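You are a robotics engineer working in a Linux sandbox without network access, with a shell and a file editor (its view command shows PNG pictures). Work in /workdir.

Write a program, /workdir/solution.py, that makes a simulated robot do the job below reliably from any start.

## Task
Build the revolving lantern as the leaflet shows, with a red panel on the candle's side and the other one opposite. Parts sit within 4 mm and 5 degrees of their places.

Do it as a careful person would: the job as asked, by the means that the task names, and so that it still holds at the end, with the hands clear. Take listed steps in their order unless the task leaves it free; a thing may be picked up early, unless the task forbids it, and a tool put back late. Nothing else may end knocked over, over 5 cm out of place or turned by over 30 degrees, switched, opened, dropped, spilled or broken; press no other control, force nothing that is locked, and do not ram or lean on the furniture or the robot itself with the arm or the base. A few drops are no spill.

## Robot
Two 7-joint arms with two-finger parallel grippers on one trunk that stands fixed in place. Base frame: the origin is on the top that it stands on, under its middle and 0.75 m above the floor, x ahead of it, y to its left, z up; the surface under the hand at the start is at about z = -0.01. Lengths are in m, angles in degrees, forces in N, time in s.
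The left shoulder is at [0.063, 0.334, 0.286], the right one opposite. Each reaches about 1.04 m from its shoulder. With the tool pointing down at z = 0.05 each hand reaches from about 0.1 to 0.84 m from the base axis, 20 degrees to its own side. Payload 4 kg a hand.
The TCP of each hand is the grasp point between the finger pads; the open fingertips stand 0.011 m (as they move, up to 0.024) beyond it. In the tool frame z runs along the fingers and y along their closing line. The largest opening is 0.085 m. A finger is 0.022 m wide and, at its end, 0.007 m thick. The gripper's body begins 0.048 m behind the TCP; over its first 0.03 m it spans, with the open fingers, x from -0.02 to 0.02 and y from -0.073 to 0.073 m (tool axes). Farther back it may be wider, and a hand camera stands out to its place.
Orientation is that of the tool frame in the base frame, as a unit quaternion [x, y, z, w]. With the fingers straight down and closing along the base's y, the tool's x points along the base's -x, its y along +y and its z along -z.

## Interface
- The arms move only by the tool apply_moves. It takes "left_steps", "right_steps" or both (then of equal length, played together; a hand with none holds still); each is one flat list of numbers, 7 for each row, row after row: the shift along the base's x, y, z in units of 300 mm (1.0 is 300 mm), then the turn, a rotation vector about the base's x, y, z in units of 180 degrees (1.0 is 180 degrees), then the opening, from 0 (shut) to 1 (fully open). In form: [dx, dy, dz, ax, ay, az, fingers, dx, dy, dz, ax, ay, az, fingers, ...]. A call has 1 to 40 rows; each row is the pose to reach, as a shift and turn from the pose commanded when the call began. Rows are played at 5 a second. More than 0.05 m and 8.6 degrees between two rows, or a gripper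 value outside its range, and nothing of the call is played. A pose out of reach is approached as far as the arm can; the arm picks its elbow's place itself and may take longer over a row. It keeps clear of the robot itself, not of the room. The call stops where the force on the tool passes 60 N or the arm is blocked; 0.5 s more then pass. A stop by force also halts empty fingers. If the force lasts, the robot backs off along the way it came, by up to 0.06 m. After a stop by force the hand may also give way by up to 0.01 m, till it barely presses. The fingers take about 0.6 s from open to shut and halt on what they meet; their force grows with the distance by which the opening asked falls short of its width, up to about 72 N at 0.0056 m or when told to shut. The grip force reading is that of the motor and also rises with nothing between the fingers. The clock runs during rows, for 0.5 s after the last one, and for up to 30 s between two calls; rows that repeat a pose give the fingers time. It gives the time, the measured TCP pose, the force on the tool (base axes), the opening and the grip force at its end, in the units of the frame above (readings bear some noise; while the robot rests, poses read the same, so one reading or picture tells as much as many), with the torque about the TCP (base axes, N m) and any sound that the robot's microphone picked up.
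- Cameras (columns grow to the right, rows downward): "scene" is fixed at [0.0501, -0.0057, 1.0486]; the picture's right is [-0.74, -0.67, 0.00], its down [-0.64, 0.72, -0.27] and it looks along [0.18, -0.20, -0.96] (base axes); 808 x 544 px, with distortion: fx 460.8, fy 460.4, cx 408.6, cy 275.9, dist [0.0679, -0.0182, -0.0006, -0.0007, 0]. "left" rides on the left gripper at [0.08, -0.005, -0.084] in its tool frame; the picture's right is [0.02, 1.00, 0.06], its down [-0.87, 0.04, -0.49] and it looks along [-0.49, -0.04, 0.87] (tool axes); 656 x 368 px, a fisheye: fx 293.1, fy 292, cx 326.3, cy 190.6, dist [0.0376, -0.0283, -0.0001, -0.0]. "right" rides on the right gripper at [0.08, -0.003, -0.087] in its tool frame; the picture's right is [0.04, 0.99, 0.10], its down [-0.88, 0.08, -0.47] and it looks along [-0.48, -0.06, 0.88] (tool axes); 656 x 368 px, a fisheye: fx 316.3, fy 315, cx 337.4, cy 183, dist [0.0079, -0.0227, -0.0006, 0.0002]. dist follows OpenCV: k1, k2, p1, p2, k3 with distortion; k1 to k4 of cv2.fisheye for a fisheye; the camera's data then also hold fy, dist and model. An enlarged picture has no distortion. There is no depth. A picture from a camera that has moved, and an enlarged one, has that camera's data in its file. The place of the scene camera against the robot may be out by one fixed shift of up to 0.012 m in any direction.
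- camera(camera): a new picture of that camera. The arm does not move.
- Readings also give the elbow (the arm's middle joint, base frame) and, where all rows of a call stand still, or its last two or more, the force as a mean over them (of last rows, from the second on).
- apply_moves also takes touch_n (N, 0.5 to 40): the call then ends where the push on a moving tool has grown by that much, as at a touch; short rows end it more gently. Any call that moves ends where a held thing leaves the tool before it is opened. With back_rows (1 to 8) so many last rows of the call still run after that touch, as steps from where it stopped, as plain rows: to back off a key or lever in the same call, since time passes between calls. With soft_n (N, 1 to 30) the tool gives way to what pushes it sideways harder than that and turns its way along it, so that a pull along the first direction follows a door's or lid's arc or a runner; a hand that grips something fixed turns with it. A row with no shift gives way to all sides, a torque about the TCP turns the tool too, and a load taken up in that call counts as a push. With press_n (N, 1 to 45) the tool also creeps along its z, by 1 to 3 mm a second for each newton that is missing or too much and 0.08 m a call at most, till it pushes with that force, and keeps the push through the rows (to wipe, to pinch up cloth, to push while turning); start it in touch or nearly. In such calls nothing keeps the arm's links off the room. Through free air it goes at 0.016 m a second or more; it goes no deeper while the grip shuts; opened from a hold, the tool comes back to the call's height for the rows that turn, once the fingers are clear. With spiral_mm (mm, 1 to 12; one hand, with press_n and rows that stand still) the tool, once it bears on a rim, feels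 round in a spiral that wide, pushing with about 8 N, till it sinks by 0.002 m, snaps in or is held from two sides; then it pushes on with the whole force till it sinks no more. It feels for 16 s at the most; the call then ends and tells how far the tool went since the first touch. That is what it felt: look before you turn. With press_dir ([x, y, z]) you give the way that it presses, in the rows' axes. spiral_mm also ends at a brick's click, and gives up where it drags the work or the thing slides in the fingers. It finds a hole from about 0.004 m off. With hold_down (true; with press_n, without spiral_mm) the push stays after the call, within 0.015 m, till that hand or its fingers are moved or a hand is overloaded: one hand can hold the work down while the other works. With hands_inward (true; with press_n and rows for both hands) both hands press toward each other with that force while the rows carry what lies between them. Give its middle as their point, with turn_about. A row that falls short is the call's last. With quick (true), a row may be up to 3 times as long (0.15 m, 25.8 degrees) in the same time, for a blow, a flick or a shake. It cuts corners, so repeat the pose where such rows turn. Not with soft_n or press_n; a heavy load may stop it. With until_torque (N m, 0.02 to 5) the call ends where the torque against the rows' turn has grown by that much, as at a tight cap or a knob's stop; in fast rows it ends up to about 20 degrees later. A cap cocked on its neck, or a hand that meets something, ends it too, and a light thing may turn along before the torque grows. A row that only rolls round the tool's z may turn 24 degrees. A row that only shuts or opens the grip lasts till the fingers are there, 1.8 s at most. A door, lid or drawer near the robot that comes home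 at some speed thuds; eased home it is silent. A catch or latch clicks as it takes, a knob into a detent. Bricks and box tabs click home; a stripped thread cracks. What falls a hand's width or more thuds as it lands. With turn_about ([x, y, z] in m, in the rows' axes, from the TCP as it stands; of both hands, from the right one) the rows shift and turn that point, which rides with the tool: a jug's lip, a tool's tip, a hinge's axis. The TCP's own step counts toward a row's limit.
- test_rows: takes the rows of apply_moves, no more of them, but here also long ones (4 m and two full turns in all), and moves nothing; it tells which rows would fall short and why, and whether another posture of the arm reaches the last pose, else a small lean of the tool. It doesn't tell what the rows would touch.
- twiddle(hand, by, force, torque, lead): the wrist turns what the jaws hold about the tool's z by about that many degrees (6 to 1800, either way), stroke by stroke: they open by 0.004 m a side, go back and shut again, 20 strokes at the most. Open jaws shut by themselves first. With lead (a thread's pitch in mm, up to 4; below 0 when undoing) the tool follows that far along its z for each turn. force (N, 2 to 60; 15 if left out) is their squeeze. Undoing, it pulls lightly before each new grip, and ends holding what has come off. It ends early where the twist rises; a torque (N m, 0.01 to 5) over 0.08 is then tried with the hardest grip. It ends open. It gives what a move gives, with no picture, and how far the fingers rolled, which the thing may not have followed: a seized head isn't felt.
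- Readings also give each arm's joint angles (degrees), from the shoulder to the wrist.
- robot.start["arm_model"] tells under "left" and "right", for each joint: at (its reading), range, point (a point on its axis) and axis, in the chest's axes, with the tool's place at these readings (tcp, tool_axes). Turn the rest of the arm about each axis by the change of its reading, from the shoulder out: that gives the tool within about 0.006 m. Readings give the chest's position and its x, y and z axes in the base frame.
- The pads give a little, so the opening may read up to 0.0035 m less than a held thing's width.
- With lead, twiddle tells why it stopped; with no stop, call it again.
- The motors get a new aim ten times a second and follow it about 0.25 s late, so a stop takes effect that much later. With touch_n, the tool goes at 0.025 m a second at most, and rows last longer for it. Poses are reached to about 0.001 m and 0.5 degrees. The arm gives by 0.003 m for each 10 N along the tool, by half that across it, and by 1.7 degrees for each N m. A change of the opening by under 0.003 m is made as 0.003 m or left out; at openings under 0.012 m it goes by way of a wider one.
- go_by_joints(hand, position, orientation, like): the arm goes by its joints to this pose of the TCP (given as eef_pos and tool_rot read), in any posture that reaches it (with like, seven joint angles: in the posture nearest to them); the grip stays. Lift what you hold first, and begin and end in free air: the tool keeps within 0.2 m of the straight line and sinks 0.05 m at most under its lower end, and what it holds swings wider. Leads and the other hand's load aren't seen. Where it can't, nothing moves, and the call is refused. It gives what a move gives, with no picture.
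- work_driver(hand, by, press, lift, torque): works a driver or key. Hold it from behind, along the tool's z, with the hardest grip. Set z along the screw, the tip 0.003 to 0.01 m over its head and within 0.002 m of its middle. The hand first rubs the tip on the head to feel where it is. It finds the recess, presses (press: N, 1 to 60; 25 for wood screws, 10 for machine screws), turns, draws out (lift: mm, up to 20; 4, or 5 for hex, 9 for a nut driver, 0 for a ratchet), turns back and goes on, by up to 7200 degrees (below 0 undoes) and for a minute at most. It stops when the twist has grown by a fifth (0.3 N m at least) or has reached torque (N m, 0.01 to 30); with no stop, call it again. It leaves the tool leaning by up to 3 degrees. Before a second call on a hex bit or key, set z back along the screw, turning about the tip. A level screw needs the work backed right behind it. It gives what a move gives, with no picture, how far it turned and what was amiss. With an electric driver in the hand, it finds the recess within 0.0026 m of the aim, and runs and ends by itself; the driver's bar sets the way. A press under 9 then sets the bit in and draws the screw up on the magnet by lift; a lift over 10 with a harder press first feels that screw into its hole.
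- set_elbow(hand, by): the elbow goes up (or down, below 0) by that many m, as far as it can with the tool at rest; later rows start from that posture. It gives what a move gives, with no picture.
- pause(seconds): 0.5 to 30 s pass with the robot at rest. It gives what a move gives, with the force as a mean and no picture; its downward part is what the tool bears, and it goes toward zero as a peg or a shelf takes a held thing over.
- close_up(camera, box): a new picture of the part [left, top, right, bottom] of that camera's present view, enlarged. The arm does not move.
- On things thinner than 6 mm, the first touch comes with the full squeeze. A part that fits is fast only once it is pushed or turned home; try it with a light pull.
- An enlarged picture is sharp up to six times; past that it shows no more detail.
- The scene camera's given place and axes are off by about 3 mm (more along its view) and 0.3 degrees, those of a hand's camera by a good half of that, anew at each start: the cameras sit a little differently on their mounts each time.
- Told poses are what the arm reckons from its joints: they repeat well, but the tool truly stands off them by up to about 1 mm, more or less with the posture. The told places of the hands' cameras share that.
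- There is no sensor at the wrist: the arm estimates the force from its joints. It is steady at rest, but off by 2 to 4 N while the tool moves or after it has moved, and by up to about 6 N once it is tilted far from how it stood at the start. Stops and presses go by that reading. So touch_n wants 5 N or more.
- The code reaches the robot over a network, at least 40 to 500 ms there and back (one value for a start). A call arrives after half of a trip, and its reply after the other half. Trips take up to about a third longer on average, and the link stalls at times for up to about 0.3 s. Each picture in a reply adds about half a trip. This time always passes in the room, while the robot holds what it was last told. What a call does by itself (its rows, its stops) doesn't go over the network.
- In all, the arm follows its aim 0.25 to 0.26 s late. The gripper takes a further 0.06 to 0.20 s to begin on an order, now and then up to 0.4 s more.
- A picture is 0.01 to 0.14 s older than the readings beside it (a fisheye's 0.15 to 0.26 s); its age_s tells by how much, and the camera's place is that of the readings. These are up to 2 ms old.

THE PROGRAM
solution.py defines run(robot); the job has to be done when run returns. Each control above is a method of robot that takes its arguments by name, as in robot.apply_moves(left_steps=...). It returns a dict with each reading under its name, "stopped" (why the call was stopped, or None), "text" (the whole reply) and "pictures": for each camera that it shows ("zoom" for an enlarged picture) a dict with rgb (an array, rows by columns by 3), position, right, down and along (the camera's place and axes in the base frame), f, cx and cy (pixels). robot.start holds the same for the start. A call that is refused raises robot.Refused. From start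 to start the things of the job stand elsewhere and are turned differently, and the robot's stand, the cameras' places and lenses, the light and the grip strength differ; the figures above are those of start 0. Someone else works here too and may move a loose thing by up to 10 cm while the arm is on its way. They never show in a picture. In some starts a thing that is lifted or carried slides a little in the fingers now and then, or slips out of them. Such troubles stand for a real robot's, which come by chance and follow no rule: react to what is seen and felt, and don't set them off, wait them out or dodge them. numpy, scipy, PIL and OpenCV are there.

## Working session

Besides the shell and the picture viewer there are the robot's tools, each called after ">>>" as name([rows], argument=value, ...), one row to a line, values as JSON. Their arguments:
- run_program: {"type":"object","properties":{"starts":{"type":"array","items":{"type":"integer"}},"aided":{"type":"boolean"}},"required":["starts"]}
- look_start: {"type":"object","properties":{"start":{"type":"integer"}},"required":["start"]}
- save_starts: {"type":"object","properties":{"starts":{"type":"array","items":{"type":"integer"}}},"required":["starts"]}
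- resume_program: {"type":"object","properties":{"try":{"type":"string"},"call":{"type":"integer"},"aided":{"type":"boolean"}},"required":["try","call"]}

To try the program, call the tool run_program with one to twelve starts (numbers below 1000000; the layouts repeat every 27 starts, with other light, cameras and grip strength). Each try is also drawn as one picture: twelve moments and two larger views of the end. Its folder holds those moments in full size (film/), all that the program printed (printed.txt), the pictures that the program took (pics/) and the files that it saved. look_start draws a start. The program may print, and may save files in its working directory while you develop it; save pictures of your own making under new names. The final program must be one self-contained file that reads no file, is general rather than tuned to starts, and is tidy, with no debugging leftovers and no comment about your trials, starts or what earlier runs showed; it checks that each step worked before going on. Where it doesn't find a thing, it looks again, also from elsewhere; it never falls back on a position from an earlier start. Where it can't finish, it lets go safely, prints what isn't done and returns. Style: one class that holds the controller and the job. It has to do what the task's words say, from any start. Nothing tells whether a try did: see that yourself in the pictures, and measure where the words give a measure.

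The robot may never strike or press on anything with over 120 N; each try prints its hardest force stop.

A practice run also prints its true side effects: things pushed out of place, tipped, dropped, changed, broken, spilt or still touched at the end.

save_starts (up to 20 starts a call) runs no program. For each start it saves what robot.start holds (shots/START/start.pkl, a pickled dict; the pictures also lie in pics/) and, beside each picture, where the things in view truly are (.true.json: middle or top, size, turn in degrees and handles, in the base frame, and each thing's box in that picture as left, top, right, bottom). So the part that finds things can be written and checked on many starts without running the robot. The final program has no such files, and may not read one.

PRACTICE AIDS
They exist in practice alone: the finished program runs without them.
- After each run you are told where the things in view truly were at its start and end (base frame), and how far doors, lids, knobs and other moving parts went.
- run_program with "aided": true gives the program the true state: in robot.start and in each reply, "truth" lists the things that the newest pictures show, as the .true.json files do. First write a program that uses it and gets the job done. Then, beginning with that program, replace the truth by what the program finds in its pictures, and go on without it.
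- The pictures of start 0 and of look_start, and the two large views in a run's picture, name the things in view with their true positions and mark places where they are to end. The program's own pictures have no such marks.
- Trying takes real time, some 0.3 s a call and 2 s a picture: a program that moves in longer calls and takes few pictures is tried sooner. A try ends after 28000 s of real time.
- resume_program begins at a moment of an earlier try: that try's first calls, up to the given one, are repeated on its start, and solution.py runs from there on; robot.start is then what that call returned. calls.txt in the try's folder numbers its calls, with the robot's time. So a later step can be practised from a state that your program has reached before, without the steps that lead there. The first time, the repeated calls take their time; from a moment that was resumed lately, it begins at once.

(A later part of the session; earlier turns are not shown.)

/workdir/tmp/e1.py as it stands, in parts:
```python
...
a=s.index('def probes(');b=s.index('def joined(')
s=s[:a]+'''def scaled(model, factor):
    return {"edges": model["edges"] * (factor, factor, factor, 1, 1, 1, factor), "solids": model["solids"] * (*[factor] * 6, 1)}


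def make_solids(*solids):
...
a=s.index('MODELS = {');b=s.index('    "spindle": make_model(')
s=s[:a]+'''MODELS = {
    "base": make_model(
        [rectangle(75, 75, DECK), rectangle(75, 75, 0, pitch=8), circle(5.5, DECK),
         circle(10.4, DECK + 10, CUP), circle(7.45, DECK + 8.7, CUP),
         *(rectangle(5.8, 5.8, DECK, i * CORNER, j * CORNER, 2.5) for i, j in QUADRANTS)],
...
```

>>> run_program(starts=[6,7,10,13,28,40,32,35], aided=true)

```text
start 6: the program ran to its end; ended at 1013 s after 472 calls; force stops 0; side effects: none; picture: runs/021_start6/film.png
truly, at the start (base frame, m): lantern base middle [0.333, -0.122, 0.018], turned 104.0 degrees; lantern post middle [0.174, 0.231, 0.081], turned -75.0 degrees; lantern post middle [0.191, 0.181, 0.081], turned -68.0 degrees; lantern post middle [0.243, 0.031, 0.082], turned -161.0 degrees; lantern post middle [0.226, 0.081, 0.081], turned 21.0 degrees; spindle middle [0.209, 0.131, 0.052], turned 112.0 degrees; short candle middle [0.414, 0.029, 0.014], turned -44.0 degrees; fish drum middle [0.132, -0.172, 0.026], turned 45.0 degrees; red panel middle [0.189, -0.322, 0.059], turned -92.0 degrees; yellow panel middle [0.147, -0.321, 0.059], turned -92.0 degrees; yellow panel middle [0.274, -0.325, 0.059], turned 88.0 degrees; red panel middle [0.232, -0.324, 0.059], turned 88.0 degrees; lantern crown middle [0.378, -0.538, 0.019], turned -17.0 degrees; leaflet middle [0.578, -0.193, 0.139], turned -82.0 degrees; post rack middle [0.209, 0.131, 0.012], turned -71.0 degrees; panel rack middle [0.211, -0.323, 0.01], turned -92.0 degrees
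truly, at the end (base frame, m): lantern base middle [0.333, -0.122, 0.018], turned 104.0 degrees; lantern post middle [0.289, -0.194, 0.081], turned -76.0 degrees; lantern post middle [0.261, -0.079, 0.081], turned -76.0 degrees; lantern post middle [0.377, -0.051, 0.081], turned -166.0 degrees; lantern post middle [0.404, -0.166, 0.081], turned 14.0 degrees; spindle middle [0.333, -0.122, 0.052], turned 17.0 degrees; short candle middle [0.355, -0.117, 0.044], turned -45.0 degrees; fish drum middle [0.333, -0.122, 0.089], turned 74.0 degrees; red panel middle [0.39, -0.109, 0.084], turned -77.0 degrees; yellow panel middle [0.32, -0.064, 0.084], turned 14.0 degrees; yellow panel middle [0.346, -0.179, 0.084], turned 14.0 degrees; red panel middle [0.275, -0.136, 0.084], turned 104.0 degrees; lantern crown middle [0.333, -0.122, 0.164], turned 14.0 degrees
the drum is not where it was; trying again
the fingers met something on the way to the yellow panel 1; trying again
real 1218 cpu 147

start 7: the program ran to its end; ended at 278 s after 154 calls; force stops 0; side effects: none; picture: runs/021_start7/film.png
truly, at the start (base frame, m): lantern base middle [0.279, -0.274, 0.016], turned -88.0 degrees; lantern post middle [0.204, 0.06, 0.072], turned 63.0 degrees; lantern post middle [0.183, 0.018, 0.072], turned 63.0 degrees; lantern post middle [0.161, -0.023, 0.072], turned -114.0 degrees; lantern post middle [0.119, -0.107, 0.072], turned 153.0 degrees; spindle middle [0.14, -0.065, 0.047], turned 127.0 degrees; short candle middle [0.429, -0.099, 0.013], turned -44.0 degrees; fish drum middle [0.326, -0.058, 0.023], turned -101.0 degrees; red panel middle [0.182, -0.437, 0.052], turned -101.0 degrees; yellow panel middle [0.29, -0.458, 0.052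], turned 79.0 degrees; yellow panel middle [0.256, -0.451, 0.052], turned -101.0 degrees; red panel middle [0.219, -0.444, 0.052], turned 79.0 degrees; lantern crown middle [0.302, -0.663, 0.017], turned 169.0 degrees; mosquito coil box middle [0.677, 0.138, 0.056], turned -95.0 degrees; leaflet middle [0.604, -0.274, 0.122], turned -80.0 degrees; panel rack middle [0.236, -0.448, 0.009], turned -101.0 degrees
truly, at the end (base frame, m): lantern base middle [0.279, -0.274, 0.016], turned -88.0 degrees; lantern post middle [0.204, 0.06, 0.072], turned 63.0 degrees; lantern post middle [0.183, 0.018, 0.072], turned 63.0 degrees; lantern post middle [0.161, -0.023, 0.072], turned -114.0 degrees; lantern post middle [0.119, -0.107, 0.072], turned 153.0 degrees; spindle middle [0.14, -0.065, 0.047], turned 127.0 degrees; short candle middle [0.26, -0.275, 0.039], turned -147.0 degrees; fish drum middle [0.326, -0.058, 0.023], turned -101.0 degrees; red panel middle [0.182, -0.437, 0.052], turned -101.0 degrees; yellow panel middle [0.29, -0.458, 0.052], turned 79.0 degrees; yellow panel middle [0.256, -0.451, 0.052], turned -101.0 degrees; red panel middle [0.219, -0.444, 0.052], turned 79.0 degrees; lantern crown middle [0.302, -0.663, 0.017], turned 169.0 degrees; post rack middle [0.161, -0.023, 0.011], turned -117.0 degrees; panel rack middle [0.236, -0.448, 0.009], turned -101.0 degrees
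the spindle does not stand in the post rack; trying again
the spindle does not stand in the post rack; trying again
the spindle does not stand in the post rack; trying again
the spindle does not stand in the post rack; trying again
the spindle does not stand in the post rack; trying again
the spindle does not stand in the post rack; trying again
the spindle does not stand in the post rack; trying again
         ~^^^^^^^^^^^^^
  File "solution.py", line 1493, in take
    self.grasp(hand, name, grip)
    ~~~~~~~~~~^^^^^^^^^^^^^^^^^^
  File "solution.py", line 1657, in f
    try: r=g(self,*a,**k)
           ~^^^^^^^^^^^^^
  File "solution.py", line 1359, in grasp
    pose = self.fit_seated(view, name) if thing.holder else self.where(name)
           ~~~~~~~~~~~~~~~^^^^^^^^^^^^
  File "solution.py", line 1297, in fit_seated
    self.lose(name, f"the {name} does not stand in the {thing.holder}")
    ~~~~~~~~~^^^^^^^^^^^^^^^^^^^^^^^^^^^^^^^^^^^^^^^^^^^^^^^^^^^^^^^^^^
  File "solution.py", line 799, in lose
    raise RuntimeError(trouble)
RuntimeError: the spindle does not stand in the post rack

real 364 cpu 54

start 10: the program ran to its end; ended at 929 s after 411 calls; force stops 0; side effects: none; picture: runs/021_start10/film.png
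truly, at the start (base frame, m): lantern base middle [0.261, -0.212, 0.02], turned -92.0 degrees; lantern post middle [0.111, -0.134, 0.083], turned -95.0 degrees; lantern post middle [0.13, 0.076, 0.083], turned 178.0 degrees; lantern post middle [0.121, -0.029, 0.083], turned 177.0 degrees; lantern post middle [0.116, -0.081, 0.083], turned 85.0 degrees; spindle middle [0.125, 0.023, 0.054], turned 128.0 degrees; short candle middle [0.429, 0.0, 0.016], turned 2.0 degrees; fish drum middle [0.347, 0.165, 0.028], turned -33.0 degrees; red panel middle [0.28, -0.425, 0.061], turned 73.0 degrees; yellow panel middle [0.323, -0.438, 0.061], turned 73.0 degrees; yellow panel middle [0.2, -0.401, 0.061], turned 73.0 degrees; red panel middle [0.242, -0.414, 0.061], turned 73.0 degrees; lantern crown middle [0.239, -0.669, 0.021], turned -151.0 degrees; stack of craft paper middle [0.495, -0.683, 0.006], turned -136.0 degrees; mosquito coil box middle [0.705, 0.065, 0.057], turned -88.0 degrees; leaflet middle [0.548, -0.276, 0.124], turned -92.0 degrees
truly, at the end (base frame, m): lantern base middle [0.26, -0.21, 0.02], turned -92.0 degrees; lantern post middle [0.321, -0.153, 0.083], turned 178.0 degrees; lantern post middle [0.2, -0.267, 0.083], turned 178.0 degrees; lantern post middle [0.203, -0.15, 0.083], turned 179.0 degrees; lantern post middle [0.317, -0.271, 0.083], turned -2.0 degrees; spindle middle [0.26, -0.21, 0.054], turned 41.0 degrees; short candle middle [0.239, -0.21, 0.046], turned -30.0 degrees; fish drum middle [0.26, -0.211, 0.091], turned -4.0 degrees; red panel middle [0.318, -0.212, 0.086], turned 88.0 degrees; yellow panel middle [0.261, -0.152, 0.086], turned 179.0 degrees; yellow panel middle [0.26, -0.269, 0.086], turned 178.0 degrees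; red panel middle [0.202, -0.209, 0.086], turned -91.0 degrees; lantern crown middle [0.261, -0.211, 0.166], turned -2.0 degrees; panel rack middle [0.26, -0.419, 0.012], turned -107.0 degrees; stack of craft paper middle [0.495, -0.683, 0.006], turned -136.0 degrees
real 1079 cpu 116

start 13: the program ran to its end; ended at 602 s after 222 calls; force stops 0; side effects: the hand isn't clear of feast spindle; picture: runs/021_start13/film.png
truly, at the start (base frame, m): lantern base middle [0.198, -0.021, 0.015], turned 89.0 degrees; lantern post middle [0.162, 0.296, 0.073], turned -92.0 degrees; lantern post middle [0.157, 0.151, 0.073], turned 88.0 degrees; lantern post middle [0.164, 0.344, 0.073], turned -95.0 degrees; lantern post middle [0.159, 0.199, 0.073], turned 174.0 degrees; spindle middle [0.161, 0.247, 0.046], turned 70.0 degrees; short candle middle [0.284, 0.237, 0.012], turned 62.0 degrees; fish drum middle [0.344, 0.157, 0.022], turned 118.0 degrees; red panel middle [0.209, -0.191, 0.052], turned -87.0 degrees; yellow panel middle [0.169, -0.193, 0.052], turned -87.0 degrees; yellow panel middle [0.285, -0.187, 0.052], turned 93.0 degrees; red panel middle [0.247, -0.189, 0.052], turned -87.0 degrees; lantern crown middle [0.233, -0.438, 0.016], turned -92.0 degrees; leaflet middle [0.549, 0.008, 0.133], turned -99.0 degrees; panel rack middle [0.228, -0.19, 0.008], turned -87.0 degrees; post rack middle [0.161, 0.247, 0.01], turned -92.0 degrees
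truly, at the end (base frame, m): lantern base middle [0.198, -0.021, 0.015], turned 89.0 degrees; lantern post middle [0.162, 0.296, 0.073], turned -92.0 degrees; lantern post middle [0.157, 0.151, 0.073], turned 88.0 degrees; lantern post middle [0.164, 0.344, 0.073], turned -95.0 degrees; lantern post middle [0.159, 0.199, 0.073], turned 176.0 degrees; spindle middle [0.162, 0.247, 0.046], turned 68.0 degrees; short candle middle [0.218, -0.021, 0.039], turned 89.0 degrees; fish drum middle [0.344, 0.157, 0.022], turned 118.0 degrees; red panel middle [0.209, -0.191, 0.052], turned -87.0 degrees; yellow panel middle [0.169, -0.193, 0.052], turned -87.0 degrees; yellow panel middle [0.285, -0.187, 0.052], turned 93.0 degrees; red panel middle [0.247, -0.189, 0.052], turned -87.0 degrees; lantern crown middle [0.233, -0.438, 0.016], turned -92.0 degrees; post rack middle [0.161, 0.247, 0.01], turned -92.0 degrees; stack of craft paper middle [0.519, 0.424, 0.003], turned -78.0 degrees; leaflet middle [0.549, 0.008, 0.133], turned -99.0 degrees
the fingers did not shut on the spindle as they should; trying again
the fingers did not shut on the spindle as they should; trying again
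the fingers did not shut on the spindle as they should; trying again
the fingers did not shut on the spindle as they should; trying again
the fingers did not shut on the spindle as they should; trying again
the fingers did not shut on the spindle as they should; trying again
the fingers did not shut on the spindle as they should; trying again
           ~^^^^^^^^^^^^^
  File "solution.py", line 1493, in take
    self.grasp(hand, name, grip)
    ~~~~~~~~~~^^^^^^^^^^^^^^^^^^
  File "solution.py", line 1657, in f
    try: r=g(self,*a,**k)
           ~^^^^^^^^^^^^^
  File "solution.py", line 1362, in grasp
    self.shut_on(hand, name, pose, side_width)
    ~~~~~~~~~~~~^^^^^^^^^^^^^^^^^^^^^^^^^^^^^^
  File "solution.py", line 1343, in shut_on
    self.lose(name, f"the fingers did not shut on the {name} as they should")
    ~~~~~~~~~^^^^^^^^^^^^^^^^^^^^^^^^^^^^^^^^^^^^^^^^^^^^^^^^^^^^^^^^^^^^^^^^
  File "solution.py", line 799, in lose
    raise RuntimeError(trouble)
RuntimeError: the fingers did not shut on the spindle as they should

real 591 cpu 66

start 28: the program ran to its end; ended at 935 s after 448 calls; force stops 0; side effects: none; picture: runs/021_start28/film.png
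truly, at the start (base frame, m): lantern base middle [0.205, -0.021, 0.012], turned 97.0 degrees; lantern post middle [0.229, 0.381, 0.072], turned 97.0 degrees; lantern post middle [0.241, 0.183, 0.072], turned -176.0 degrees; lantern post middle [0.235, 0.282, 0.072], turned 94.0 degrees; lantern post middle [0.238, 0.233, 0.072], turned -88.0 degrees; spindle middle [0.232, 0.332, 0.045], turned -8.0 degrees; short candle middle [0.155, 0.249, 0.009], turned -16.0 degrees; fish drum middle [0.355, 0.216, 0.02], turned 6.0 degrees; red panel middle [0.399, -0.187, 0.051], turned -86.0 degrees; yellow panel middle [0.317, -0.193, 0.051], turned 94.0 degrees; yellow panel middle [0.28, -0.196, 0.051], turned -86.0 degrees; red panel middle [0.359, -0.19, 0.051], turned 94.0 degrees; lantern crown middle [0.369, -0.399, 0.013], turned 112.0 degrees; leaflet middle [0.574, 0.152, 0.123], turned -86.0 degrees; panel rack middle [0.338, -0.192, 0.005], turned -86.0 degrees; stack of craft paper middle [0.631, -0.473, -0.001], turned -107.0 degrees
truly, at the end (base frame, m): lantern base middle [0.205, -0.019, 0.012], turned 97.0 degrees; lantern post middle [0.157, -0.081, 0.072], turned 97.0 degrees; lantern post middle [0.253, 0.044, 0.072], turned -173.0 degrees; lantern post middle [0.267, -0.066, 0.072], turned 7.0 degrees; lantern post middle [0.142, 0.03, 0.072], turned -173.0 degrees; spindle middle [0.205, -0.018, 0.045], turned -100.0 degrees; short candle middle [0.226, -0.016, 0.037], turned -99.0 degrees; fish drum middle [0.205, -0.019, 0.08], turned -47.0 degrees; red panel middle [0.15, -0.024, 0.075], turned -83.0 degrees; yellow panel middle [0.197, 0.037, 0.075], turned -173.0 degrees; yellow panel middle [0.211, -0.074, 0.075], turned 7.0 degrees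; red panel middle [0.26, -0.011, 0.075], turned 97.0 degrees; lantern crown middle [0.205, -0.018, 0.15], turned 97.0 degrees; stack of craft paper middle [0.481, 0.512, -0.001], turned -113.0 degrees
the crown is not where it was; trying again
real 1142 cpu 148

start 40: the program ran to its end; ended at 607 s after 224 calls; force stops 0; side effects: the hand isn't clear of feast post; picture: runs/021_start40/film.png
truly, at the start (base frame, m): lantern base middle [0.198, -0.021, 0.015], turned 89.0 degrees; lantern post middle [0.162, 0.296, 0.073], turned -92.0 degrees; lantern post middle [0.157, 0.151, 0.073], turned 88.0 degrees; lantern post middle [0.164, 0.344, 0.073], turned -95.0 degrees; lantern post middle [0.159, 0.199, 0.073], turned 174.0 degrees; spindle middle [0.161, 0.247, 0.046], turned 70.0 degrees; short candle middle [0.284, 0.236, 0.012], turned 62.0 degrees; fish drum middle [0.344, 0.157, 0.022], turned 118.0 degrees; red panel middle [0.208, -0.191, 0.052], turned -87.0 degrees; yellow panel middle [0.17, -0.193, 0.052], turned -87.0 degrees; yellow panel middle [0.285, -0.187, 0.052], turned 93.0 degrees; red panel middle [0.247, -0.189, 0.052], turned -87.0 degrees; lantern crown middle [0.233, -0.438, 0.016], turned -92.0 degrees; leaflet middle [0.549, 0.008, 0.133], turned -99.0 degrees; stack of craft paper middle [0.5, -0.468, 0.003], turned -114.0 degrees; panel rack middle [0.228, -0.19, 0.008], turned -87.0 degrees
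truly, at the end (base frame, m): lantern base middle [0.198, -0.021, 0.015], turned 89.0 degrees; lantern post middle [0.162, 0.295, 0.073], turned -92.0 degrees; lantern post middle [0.157, 0.151, 0.073], turned 88.0 degrees; lantern post middle [0.164, 0.344, 0.073], turned -95.0 degrees; lantern post middle [0.159, 0.199, 0.073], turned 176.0 degrees; spindle middle [0.161, 0.247, 0.046], turned 70.0 degrees; short candle middle [0.219, -0.021, 0.039], turned 91.0 degrees; fish drum middle [0.344, 0.157, 0.022], turned 118.0 degrees; red panel middle [0.208, -0.191, 0.052], turned -87.0 degrees; yellow panel middle [0.17, -0.193, 0.052], turned -87.0 degrees; yellow panel middle [0.285, -0.187, 0.052], turned 93.0 degrees; red panel middle [0.247, -0.189, 0.052], turned -87.0 degrees; lantern crown middle [0.233, -0.438, 0.016], turned -92.0 degrees; post rack middle [0.161, 0.247, 0.01], turned -92.0 degrees; stack of craft paper middle [0.519, 0.424, 0.003], turned -78.0 degrees; leaflet middle [0.549, 0.008, 0.133], turned -99.0 degrees
the fingers did not shut on the spindle as they should; trying again
the fingers did not shut on the spindle as they should; trying again
the fingers did not shut on the spindle as they should; trying again
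the fingers did not shut on the spindle as they should; trying again
the fingers did not shut on the spindle as they should; trying again
the fingers did not shut on the spindle as they should; trying again
the fingers did not shut on the spindle as they should; trying again
           ~^^^^^^^^^^^^^
  File "solution.py", line 1493, in take
    self.grasp(hand, name, grip)
    ~~~~~~~~~~^^^^^^^^^^^^^^^^^^
  File "solution.py", line 1657, in f
    try: r=g(self,*a,**k)
           ~^^^^^^^^^^^^^
  File "solution.py", line 1362, in grasp
    self.shut_on(hand, name, pose, side_width)
    ~~~~~~~~~~~~^^^^^^^^^^^^^^^^^^^^^^^^^^^^^^
  File "solution.py", line 1343, in shut_on
    self.lose(name, f"the fingers did not shut on the {name} as they should")
    ~~~~~~~~~^^^^^^^^^^^^^^^^^^^^^^^^^^^^^^^^^^^^^^^^^^^^^^^^^^^^^^^^^^^^^^^^
  File "solution.py", line 799, in lose
    raise RuntimeError(trouble)
RuntimeError: the fingers did not shut on the spindle as they should

real 598 cpu 65

start 32: the program ran to its end; ended at 183 s after 78 calls; force stops 0; side effects: feast spindle is still touched; picture: runs/021_start32/film.png
truly, at the start (base frame, m): lantern base middle [0.309, 0.129, 0.01], turned -127.0 degrees; lantern post middle [0.237, 0.5, 0.072], turned 74.0 degrees; lantern post middle [0.223, 0.451, 0.072], turned -108.0 degrees; lantern post middle [0.209, 0.402, 0.072], turned 77.0 degrees; lantern post middle [0.181, 0.304, 0.072], turned 74.0 degrees; spindle middle [0.195, 0.353, 0.044], turned 2.0 degrees; short candle middle [0.419, 0.55, 0.007], turned -70.0 degrees; fish drum middle [0.134, 0.146, 0.019], turned -123.0 degrees; red panel middle [0.235, -0.06, 0.05], turned -103.0 degrees; yellow panel middle [0.193, -0.05, 0.05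], turned 77.0 degrees; yellow panel middle [0.156, -0.042, 0.05], turned -103.0 degrees; red panel middle [0.275, -0.07, 0.05], turned 77.0 degrees; lantern crown middle [0.327, -0.288, 0.011], turned 96.0 degrees; panel rack middle [0.214, -0.055, 0.003], turned -103.0 degrees; leaflet middle [0.594, 0.198, 0.116], turned -95.0 degrees; post rack middle [0.209, 0.402, 0.005], turned -106.0 degrees
truly, at the end (base frame, m): lantern base middle [0.309, 0.129, 0.01], turned -127.0 degrees; lantern post middle [0.237, 0.5, 0.072], turned 74.0 degrees; lantern post middle [0.223, 0.451, 0.072], turned -108.0 degrees; lantern post middle [0.209, 0.402, 0.072], turned 77.0 degrees; lantern post middle [0.181, 0.304, 0.072], turned 74.0 degrees; spindle middle [0.194, 0.353, 0.239], turned 2.0 degrees; short candle middle [0.292, 0.141, 0.036], turned 149.0 degrees; fish drum middle [0.134, 0.146, 0.019], turned -123.0 degrees; red panel middle [0.235, -0.06, 0.05], turned -103.0 degrees; yellow panel middle [0.193, -0.05, 0.05], turned 77.0 degrees; yellow panel middle [0.156, -0.042, 0.05], turned -103.0 degrees; red panel middle [0.275, -0.07, 0.05], turned 77.0 degrees; lantern crown middle [0.327, -0.288, 0.011], turned 96.0 degrees; post rack middle [0.209, 0.402, 0.005], turned -106.0 degrees
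the left hand finds no free way; trying again
the left hand finds no free way; trying again
the left hand finds no free way; trying again
the left hand finds no free way; trying again
the left hand finds no free way; trying again
the left hand finds no free way; trying again
the left hand finds no free way; trying again
line 1657, in f
    try: r=g(self,*a,**k)
           ~^^^^^^^^^^^^^
  File "solution.py", line 1524, in insert
    self.approach(hand, holder, lambda: shift(z=handling.entry * self.size + 0.012) @ goal())
    ~~~~~~~~~~~~~^^^^^^^^^^^^^^^^^^^^^^^^^^^^^^^^^^^^^^^^^^^^^^^^^^^^^^^^^^^^^^^^^^^^^^^^^^^^
  File "solution.py", line 1323, in approach
    self.travel(hand, self.vantage(hand, name, goal()))
    ~~~~~~~~~~~^^^^^^^^^^^^^^^^^^^^^^^^^^^^^^^^^^^^^^^^
  File "solution.py", line 1036, in travel
    self.cross(hand, end)
    ~~~~~~~~~~^^^^^^^^^^^
  File "solution.py", line 1023, in cross
    raise RuntimeError(f"the {hand} hand finds no free way")
RuntimeError: the left hand finds no free way

real 225 cpu 37

start 35: the program ran to its end; ended at 707 s after 385 calls; force stops 0; side effects: none; picture: runs/021_start35/film.png
truly, at the start (base frame, m): lantern base middle [0.246, -0.245, 0.014], turned -95.0 degrees; lantern post middle [0.229, 0.118, 0.079], turned 90.0 degrees; lantern post middle [0.23, 0.065, 0.079], turned 91.0 degrees; lantern post middle [0.231, 0.011, 0.079], turned 2.0 degrees; lantern post middle [0.231, -0.043, 0.079], turned -179.0 degrees; spindle middle [0.232, -0.096, 0.049], turned -108.0 degrees; short candle middle [0.134, 0.134, 0.011], turned 13.0 degrees; fish drum middle [0.415, -0.042, 0.022], turned -164.0 degrees; red panel middle [0.205, -0.41, 0.056], turned 80.0 degrees; yellow panel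 middle [0.333, -0.432, 0.056], turned 80.0 degrees; yellow panel middle [0.289, -0.425, 0.056], turned 80.0 degrees; red panel middle [0.248, -0.418, 0.056], turned 80.0 degrees; lantern crown middle [0.029, -0.559, 0.015], turned -72.0 degrees; mosquito coil box middle [0.702, 0.08, 0.061], turned -107.0 degrees; stack of craft paper middle [0.498, -0.711, -0.001], turned -116.0 degrees; leaflet middle [0.518, -0.356, 0.12], turned -82.0 degrees
truly, at the end (base frame, m): lantern base middle [0.245, -0.244, 0.014], turned -95.0 degrees; lantern post middle [0.18, -0.299, 0.079], turned 175.0 degrees; lantern post middle [0.191, -0.179, 0.079], turned 85.0 degrees; lantern post middle [0.3, -0.309, 0.079], turned -95.0 degrees; lantern post middle [0.311, -0.19, 0.079], turned 175.0 degrees; spindle middle [0.246, -0.244, 0.049], turned -56.0 degrees; short candle middle [0.223, -0.242, 0.041], turned 113.0 degrees; fish drum middle [0.246, -0.245, 0.087], turned -64.0 degrees; red panel middle [0.185, -0.238, 0.082], turned -95.0 degrees; yellow panel middle [0.251, -0.185, 0.081], turned 175.0 degrees; yellow panel middle [0.241, -0.303, 0.081], turned 175.0 degrees; red panel middle [0.305, -0.249, 0.081], turned 85.0 degrees; lantern crown middle [0.245, -0.245, 0.163], turned -5.0 degrees; panel rack middle [0.269, -0.421, 0.006], turned -99.0 degrees; stack of craft paper middle [0.498, -0.711, -0.001], turned -116.0 degrees
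real 872 cpu 111
```

```bash
cd /workdir && python3 dev/sum.py '021_*' | cut -c1-1200; grep -n -A22 '===== spindle' runs/021_start7/log.txt | cut -c1-220; grep -n -A22 '===== spindle' runs/021_start13/log.txt | cut -c1-220; cat dev/show.py
```

```text
021_start10 928.4 s1.0481 z-0.0019 | ca@33 l1.6 | sp@62 r0.7 | dr@95 l1.7 | po1@123 r1.6 | po2@156 l1.7 | po3@187 r0.9 | po4@218 drawn mov(efit#208 -0.2 -2.7 0.1 r0.2) r1.0 | yepa2@271 r1.0 | repa2@299 mov(held#233 1.8 -1.6 -7. r1.0) mov(held#237 1.4 -5.5 -2.2 r3.1) r0.8 | repa1@326 r0.8 | yepa1@354 r1.1 | cr@382 mov(efit#267 -3.4 1.4 0.2 r0.1) low(efit#276 0.56) r1.4
021_start13 601.6 s0.9642 z-0.0049 | ca@33 mov(efit#100 0.1 2.8 -0. r0.2) l1.0 | sp@61 !the fingers did not shut on the spindle as they should mov(ated#134 0.9 -2.7 0.3 r0.4) !the fingers did not shut on the spindle as they should mov(ated#139 1. -2.8 0.4 r0.4) !the fingers did not shut on the spindle as they should mov(ated#144 0.9 -2.8 0.4 r0.4) !the fingers did not shut on the spindle as they should RuntimeError: the fingers did not shut on the spindle as they should
021_start28 935.3 s0.9915 z-0.0075 | ca@32 r1.0 | sp@61 low(ated#109 0.50) low(held#120 0.57) r0.2 | dr@93 l-0.2 | po1@122 l0.9 | po2@153 l0.6 | po3@182 l0.6 | po4@212 drawn r0.2 | repa2@277 r1.1 | repa1@305 mov(held#235 -0.3 1.4 -4.6 r0.9) mov(held#238 -0.1 -0.3 -4.8 r0.0) r0.3 mov(ated#242 2.4 0.3 0.2 r1.6) | yepa1@332 r0.5 mov(ated#255 -0.2 1.7 0.1 r0.6) | yepa2@359 mov(held#264 -0. -0.1 -6. r0.1) r1.1 | cr@386 low(efit#270 0.05) !the crown is not where it was S#0(1.01 0 0 [ 0 -1 -0]) S#1(1.02 0 0 [ 0 -1 0]) r2.7
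021_start32 183.3 s1.0221 z-0.0096 | ca@33 l0.6 | sp@60 !the left hand finds no free way RuntimeError: the left hand finds no free way
021_start35 707.1 s1.0709 z-0.0061 | ca@32 low(held#100 0.51) r1.0 | sp@60 r0.6 | dr@91 r0.2 | po1@119 r0.4 | po2@152 l0.9 | po3@184 r0.6 | po4@215 r0.5 | yepa2@244 r0.6 mov(ated#225 0.3 3.7 0.1 r1.8) | yepa1@272 r-0.3 | repa2@299 r0.2 | repa1@326 r0.7 | cr@355 low(efit#274 0.57) r1.3
021_start40 607.2 s0.9627 z-0.0044 | ca@33 l0.6 | sp@61 !the fingers did not shut on the spindle as they should low(ated#126 0.58) mov(ated#129 0.4 -2.2 0.1 r0.5) !the fingers did not shut on the spindle as they should low(ated#136 0.57) !the fingers did not shut on the spindle as they should low(ated#141 0.51) !the fingers did not shut on the spindle as they should RuntimeError: the fingers did not shut on the spindle as they should
021_start6 1012.5 s1.0526 z-0.0025 | ca@32 low(held#96 0.48) low(held#100 0.55) r0.7 | sp@59 r0.3 | dr@89 low(efit#126 0.17) !the drum is not where it was S#0(0.83 0 0 [-1 1 1]) S#1(0.94 0 0 [-1 1 0]) l-0.3 | po1@154 r0.7 | po2@186 r1.0 | po3@215 r0.6 | po4@245 drawn r0.9 | yepa2@312 r0.3 | repa2@340 mov(held#241 1. -0.8 -10.2 r0.5) l0.1 | repa1@370 mov(held#251 -2.9 4.2 -15. r2.2) mov(held#254 0.7 0.4 -14.5 r0.5) l-0.2 | yepa1@399 !the fingers met something on the way to the yellow panel 1 l1.4 | cr@442 low(efit#280 0.59) low(efit#284 0.56) r1.5
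021_start7 278.0 s0.9364 z-0.0032 | ca@34 r0.9 | sp@61 !the spindle does not stand in the post rack RuntimeError: the spindle does not stand in the post rack
68: 149.9 ===== spindle call 61 real 177
69- 154.0   set_fingers right 0.0197 -> None w 0.0192 g 0.0 F [1.2, -0.4, -1.2] e [-0.1 -0.3 -0.4 -0.   0.1 -0.1]
70- 163.3   swing right <142.0 -62.2 220.3 y62.9 t-12.0> -> None q [68.2, 11.4, -3.0, 112.5, -1.4, 67.9, -7.9] dq 3
71- 164.3    fit#103 v15 refit post rack share 0.98 size 0.999 d [-0.7 -0.4 -0.1] [ 0. -0. -0.]
72- 167.9    fit#104 v16 refit post rack share 0.98 size 1.000 d [ 0.1 -0.  -0. ] [ 0.1 -0.  -0. ]
73- 169.1    fit#105 v16 fit_seated spindle share 0.00 size 1.000 d [0. 0. 0.] [0. 0. 0.]
74- 169.1  ! grasp the spindle does not stand in the post rack
75- 169.1  ! take the spindle does not stand in the post rack
76- 172.8   swing right <201.9 -95.1 285.1 y29.7 t3.4> -> None q [38.1, -8.6, 0.3, 122.0, -20.8, 62.3, 1.8] dq 1
77- 173.9    fit#106 v17 refit post rack share 0.93 size 1.000 d [-0.1  0.8 -0. ] [-0.  -0.   0.1]
78- 173.9    fit#107 v17 fit_seated spindle share 0.73 size 1.000 d [ 0.1 -0.2 -0.1] [ 0.1 -0.1 -0. ]
79- 173.9   recover spindle . -> None 
80- 173.9   set_fingers right 0.0197 -> None w 0.0192 g 0.1 F [0.1, -1.9, -0.1] e [-0.1  0.2 -0.1 -0.1  0.1  0.3]
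81- 178.7   swing right <141.4 -61.8 220.3 y62.9 t-12.0> -> None q [69.3, 11.4, -2.0, 112.6, -1.4, 67.8, -7.7] dq 2
82- 179.8    fit#108 v18 refit post rack share 0.98 size 0.999 d [ 0.1 -0.5 -0.1] [ 0.  -0.  -0.1]
83- 183.4    fit#109 v19 refit post rack share 0.98 size 1.000 d [-0.2 -0.2 -0. ] [ 0. -0. -0.]
84- 184.6    fit#110 v19 fit_seated spindle share 0.00 size 1.000 d [0. 0. 0.] [0. 0. 0.]
85- 184.6  ! grasp the spindle does not stand in the post rack
86- 184.6  ! take the spindle does not stand in the post rack
87- 188.3   swing right <201.7 -95.0 285.1 y29.7 t3.4> -> None q [40.4, -8.8, 2.2, 122.1, -20.3, 62.1, 0.8] dq 2
88- 189.4    fit#111 v20 refit post rack share 0.95 size 1.000 d [ 0.2  1.  -0. ] [-0.  -0.   0.1]
89- 189.4    fit#112 v20 fit_seated spindle share 0.74 size 1.000 d [ 0.  -0.2 -0.1] [ 0.  -0.1 -0. ]
90- 189.4   recover spindle . -> None 
68: 172.9 ===== spindle call 61 real 189
69- 178.6   set_fingers right 0.0199 -> None w 0.0195 g 0.0 F [0.1, -1.0, -2.2] e [-0.2  0.2 -0.1  0.1  0.1 -0.1]
70- 187.9   swing left <280.0 620.0 360.0 y-0.0 t-0.0> -> None q [-48.2, 7.1, 5.5, 89.1, -0.6, 84.1, 53.9] dq 6
71- 194.9   swing right <172.9 231.3 217.1 y87.9 t24.0> -> None q [74.3, 25.8, -2.6, 95.9, -5.6, 35.2, 15.2] dq 3
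72- 196.4    fit#107 v15 refit post rack share 0.99 size 1.001 d [-0.3  0.7  0.1] [ 0.  0. -0.]
73- 203.3    fit#108 v16 refit post rack share 0.97 size 1.001 d [-0.2 -0.3  0.1] [ 0. -0.  0.]
74- 205.4    fit#109 v16 fit_seated spindle share 0.62 size 0.998 d [ 0.  -1.2 -0. ] [0.3 0.  0. ]
75- 209.4   feel_down right <160.8 240.2 92.8 y87.9 t24.3> -> -0.0004 w 0.0195 g 0.1 F [-2.0, -1.4, -1.6] e [-0.3 -0.6 -0.4 -0.2  0.2  0.1]
76- 211.3   set_fingers right 0.0000 -> None w 0.0169 g 22.9 F [-1.9, -1.3, -1.0] e [-0.2 -0.3  0.4  0.   0.2  0.2]
77- 213.3   set_fingers right 0.0329 -> None w 0.0333 g 0.0 F [-1.9, -1.5, -1.5] e [-0.2 -0.3  0.4  0.   0.2  0.2]
78- 213.3  ! grasp the fingers did not shut on the spindle as they should
79- 213.3  ! take the fingers did not shut on the spindle as they should
80- 223.8   swing right <280.0 -620.0 360.0 y-0.0 t-0.0> -> None q [-49.9, 6.8, 3.7, 89.4, -0.5, 83.6, 53.6] dq 4
81- 230.0   swing right <231.1 193.0 281.6 y54.8 t3.4> -> None q [60.7, 29.6, -1.8, 74.7, -18.1, 70.7, -1.6] dq 2
82- 231.4    fit#110 v17 refit post rack share 0.97 size 0.999 d [ 0.5 -0.5 -0.1] [-0.  -0.1 -0. ]
83- 231.4    fit#111 v17 fit_seated spindle share 0.86 size 1.000 d [ 0.3  0.1 -0.2] [ 0.  -0.1 -0. ]
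84- 231.4   recover spindle . -> None 
85- 237.1   set_fingers right 0.0199 -> None w 0.0203 g 0.0 F [-0.1, -0.4, -1.8] e [ 0.2 -0.2 -0.2 -0.1  0.1 -0.2]
86- 243.8   swing right <280.0 -620.0 360.0 y-0.0 t-0.0> -> None q [-48.1, 6.9, 5.7, 89.4, -0.7, 83.7, 53.9] dq 6
87- 250.6   swing right <172.9 231.2 217.1 y87.9 t24.0> -> None q [74.6, 25.6, -2.2, 96.3, -6.1, 34.7, 15.8] dq 2
88- 252.1    fit#112 v18 refit post rack share 0.99 size 1.000 d [-0.6  0.6  0. ] [0. 0. 0.]
89- 257.5    fit#113 v19 refit post rack share 0.98 size 1.000 d [ 0. -0.  0.] [ 0. -0.  0.]
90- 257.5    fit#114 v19 fit_seated spindle share 0.67 size 0.998 d [ 0.  -1.2  0. ] [0.4 0.2 0. ]
# usage: show.py run fit,fit,... [cols] [scale]
exec(open('/workdir/dev/lib.py').read())
L=loadrun(sys.argv[1]);ims=[]
for a in sys.argv[2].split(','):
    if a[0]=='v': v=getview(L,int(a[1:]));im=draw(v,[])
    else:
        fs=[L['fits'][int(i)] for i in a.split('+')];v=getview(L,fs[0]['view'])
        im=draw(v,[(scaled(f['model'],f['res'][1]),f['res'][0],f['args'][1]) for f in fs])
    cv2.putText(im,a,(5,22),0,0.7,(0,255,255),2);ims.append(im)
cv2.imwrite('/workdir/tmp/a.png',tile(ims,int(sys.argv[3]) if sys.argv[3:] else min(len(ims),2),float(sys.argv[4]) if sys.argv[4:] else 1))
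```

```bash
cd /workdir && python3 dev/show.py 021_start7 104,107 2 0.7 && cp tmp/a.png tmp/b.png; python3 dev/show.py 021_start13 108+109,v15 2 0.7; python3 -c "
import cv2,numpy as np
cv2.imwrite('tmp/a.png',np.vstack([cv2.imread('tmp/b.png'),cv2.imread('tmp/a.png')]))"; ls runs/021_start13/film | head -30;  grep -n -A12 '===== spindle' runs/021_start40/log.txt | cut -c1-220; grep -n -A22 '===== spindle' runs/021_start32/log.txt | cut -c1-220
```

```text
00_0s.png
01_36s.png
02_72s.png
03_90s.png
04_125s.png
05_158s.png
06_205s.png
07_258s.png
08_335s.png
09_397s.png
10_502s.png
11_602s.png
68: 173.6 ===== spindle call 61 real 197
69- 179.3   set_fingers right 0.0199 -> None w 0.0205 g 0.0 F [0.2, 0.5, 0.0] e [ 0.4  0.2  0.   0.1 -0.   0.2]
70- 188.5   swing left <280.0 620.0 360.0 y-0.0 t-0.0> -> None q [-50.2, 7.1, 3.3, 89.0, -0.4, 84.1, 53.3] dq 3
71- 195.4   swing right <171.9 230.1 217.5 y88.3 t24.0> -> None q [74.5, 25.5, -1.9, 96.3, -7.3, 35.0, 17.4] dq 2
72- 196.8    fit#107 v15 refit post rack share 0.97 size 1.001 d [ 0.8 -0.3  0.1] [-0. -0.  0.]
73- 203.4    fit#108 v16 refit post rack share 1.00 size 1.000 d [0.3 0.3 0. ] [-0.  0.  0.]
74- 205.6    fit#109 v16 fit_seated spindle share 0.66 size 0.998 d [-0.3 -1.4 -0. ] [0.3 0.5 0. ]
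75- 209.4   feel_down right <160.5 239.8 93.1 y88.1 t24.3> -> -0.0005 w 0.0205 g 0.1 F [-0.4, 1.1, -0.8] e [-0.6  0.4 -0.5 -0.  -0.   0. ]
76- 211.5   set_fingers right 0.0000 -> None w 0.0173 g 49.6 F [-0.2, 1.6, -0.5] e [-0.3  0.7  0.3 -0.  -0.  -0.1]
77- 213.7   set_fingers right 0.0333 -> None w 0.0333 g 0.0 F [-0.3, 1.0, -0.9] e [-0.1  0.2  0.1 -0.  -0.  -0.1]
78- 213.7  ! grasp the fingers did not shut on the spindle as they should
79- 213.7  ! take the fingers did not shut on the spindle as they should
80- 224.1   swing right <280.0 -620.0 360.0 y-0.0 t-0.0> -> None q [-48.9, 6.8, 4.8, 89.4, -0.6, 83.7, 53.6] dq 5
68: 155.0 ===== spindle call 60 real 189
69- 158.4   set_fingers left 0.0201 -> None w 0.0196 g 0.1 F [0.3, -0.2, -0.4] e [ 0.3  0.   0.1 -0.1  0.1  0. ]
70- 166.1   swing left <276.6 279.2 207.1 y-15.9 t-46.0> -> None q [13.7, 32.0, -1.0, 102.8, 1.3, 91.3, 0.8] dq 1
71- 167.1    fit#106 v15 refit post rack share 0.91 size 1.001 d [-0.8  0.1  0.1] [ 0.  -0.1  0.1]
72- 171.3    fit#107 v16 refit post rack share 0.94 size 1.001 d [ 0.3 -0.   0.1] [ 0. -0. -0.]
73- 172.4    fit#108 v16 fit_seated spindle share 0.91 size 0.999 d [-0.1  0.  -0.1] [-0.1 -0.1 -0. ]
74- 175.7   feel_down left <205.8 349.4 90.5 y-15.9 t-45.9> -> 0.0002 w 0.0196 g 0.1 F [-1.6, 2.3, 3.8] e [ 0.3  0.1  0.2  0.   0.3 -0.3]
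75- 177.1   set_fingers left 0.0000 -> None w 0.004 g 34.6 F [-1.7, 2.3, 3.9] e [ 0.3  0.   0.2 -0.   0.3 -0.1]
76- 177.1   grasp left spindle <-0.0 -12.3 71.6 y-90.0 t-46.0> -> None 
77- 179.5    fit#109 v17 rack_follows  share 0.89 size 1.000 d [-0.1  0.3  0.3] [0.  0.1 0. ]
78- 179.5    fit#110 v17 rack_follows  share 0.17 size 1.000 d [-0.4 -0.   1.4] [0.1 0.1 0.4]
79- 179.5    fit#111 v17 rack_follows  share 0.16 size 1.000 d [ 0.3 -1.1  0.7] [-0.5  0.2 -0.8]
80- 179.5    fit#112 v17 rack_follows  share 0.16 size 1.000 d [-0.3 -0.2  0.3] [-0.4  0.3 -0.4]
81- 179.5    fit#113 v17 rack_follows  share 0.25 size 1.000 d [ 0.5 -0.7 -0.3] [-0.4 -0.1 -0.6]
82- 179.5    fit#114 v17 rack_follows  share 0.32 size 1.000 d [-0.6  4.  -0.2] [ 0.8 -0.3 -1.3]
83- 179.5   rack_follows left <-51.1 0.0 28.6 y0.0 t0.0> -> False 
84- 181.4   take spindle <308.9 128.4 19.0 y143.1 t0.0> -> None 
85- 183.3  ! insert the left hand finds no free way
86- 183.3  ! insert the left hand finds no free way
87- 183.3  ! insert the left hand finds no free way
88- 183.3  ! insert the left hand finds no free way
89- 183.3  ! insert the left hand finds no free way
90- 183.3  ! insert the left hand finds no free way
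```

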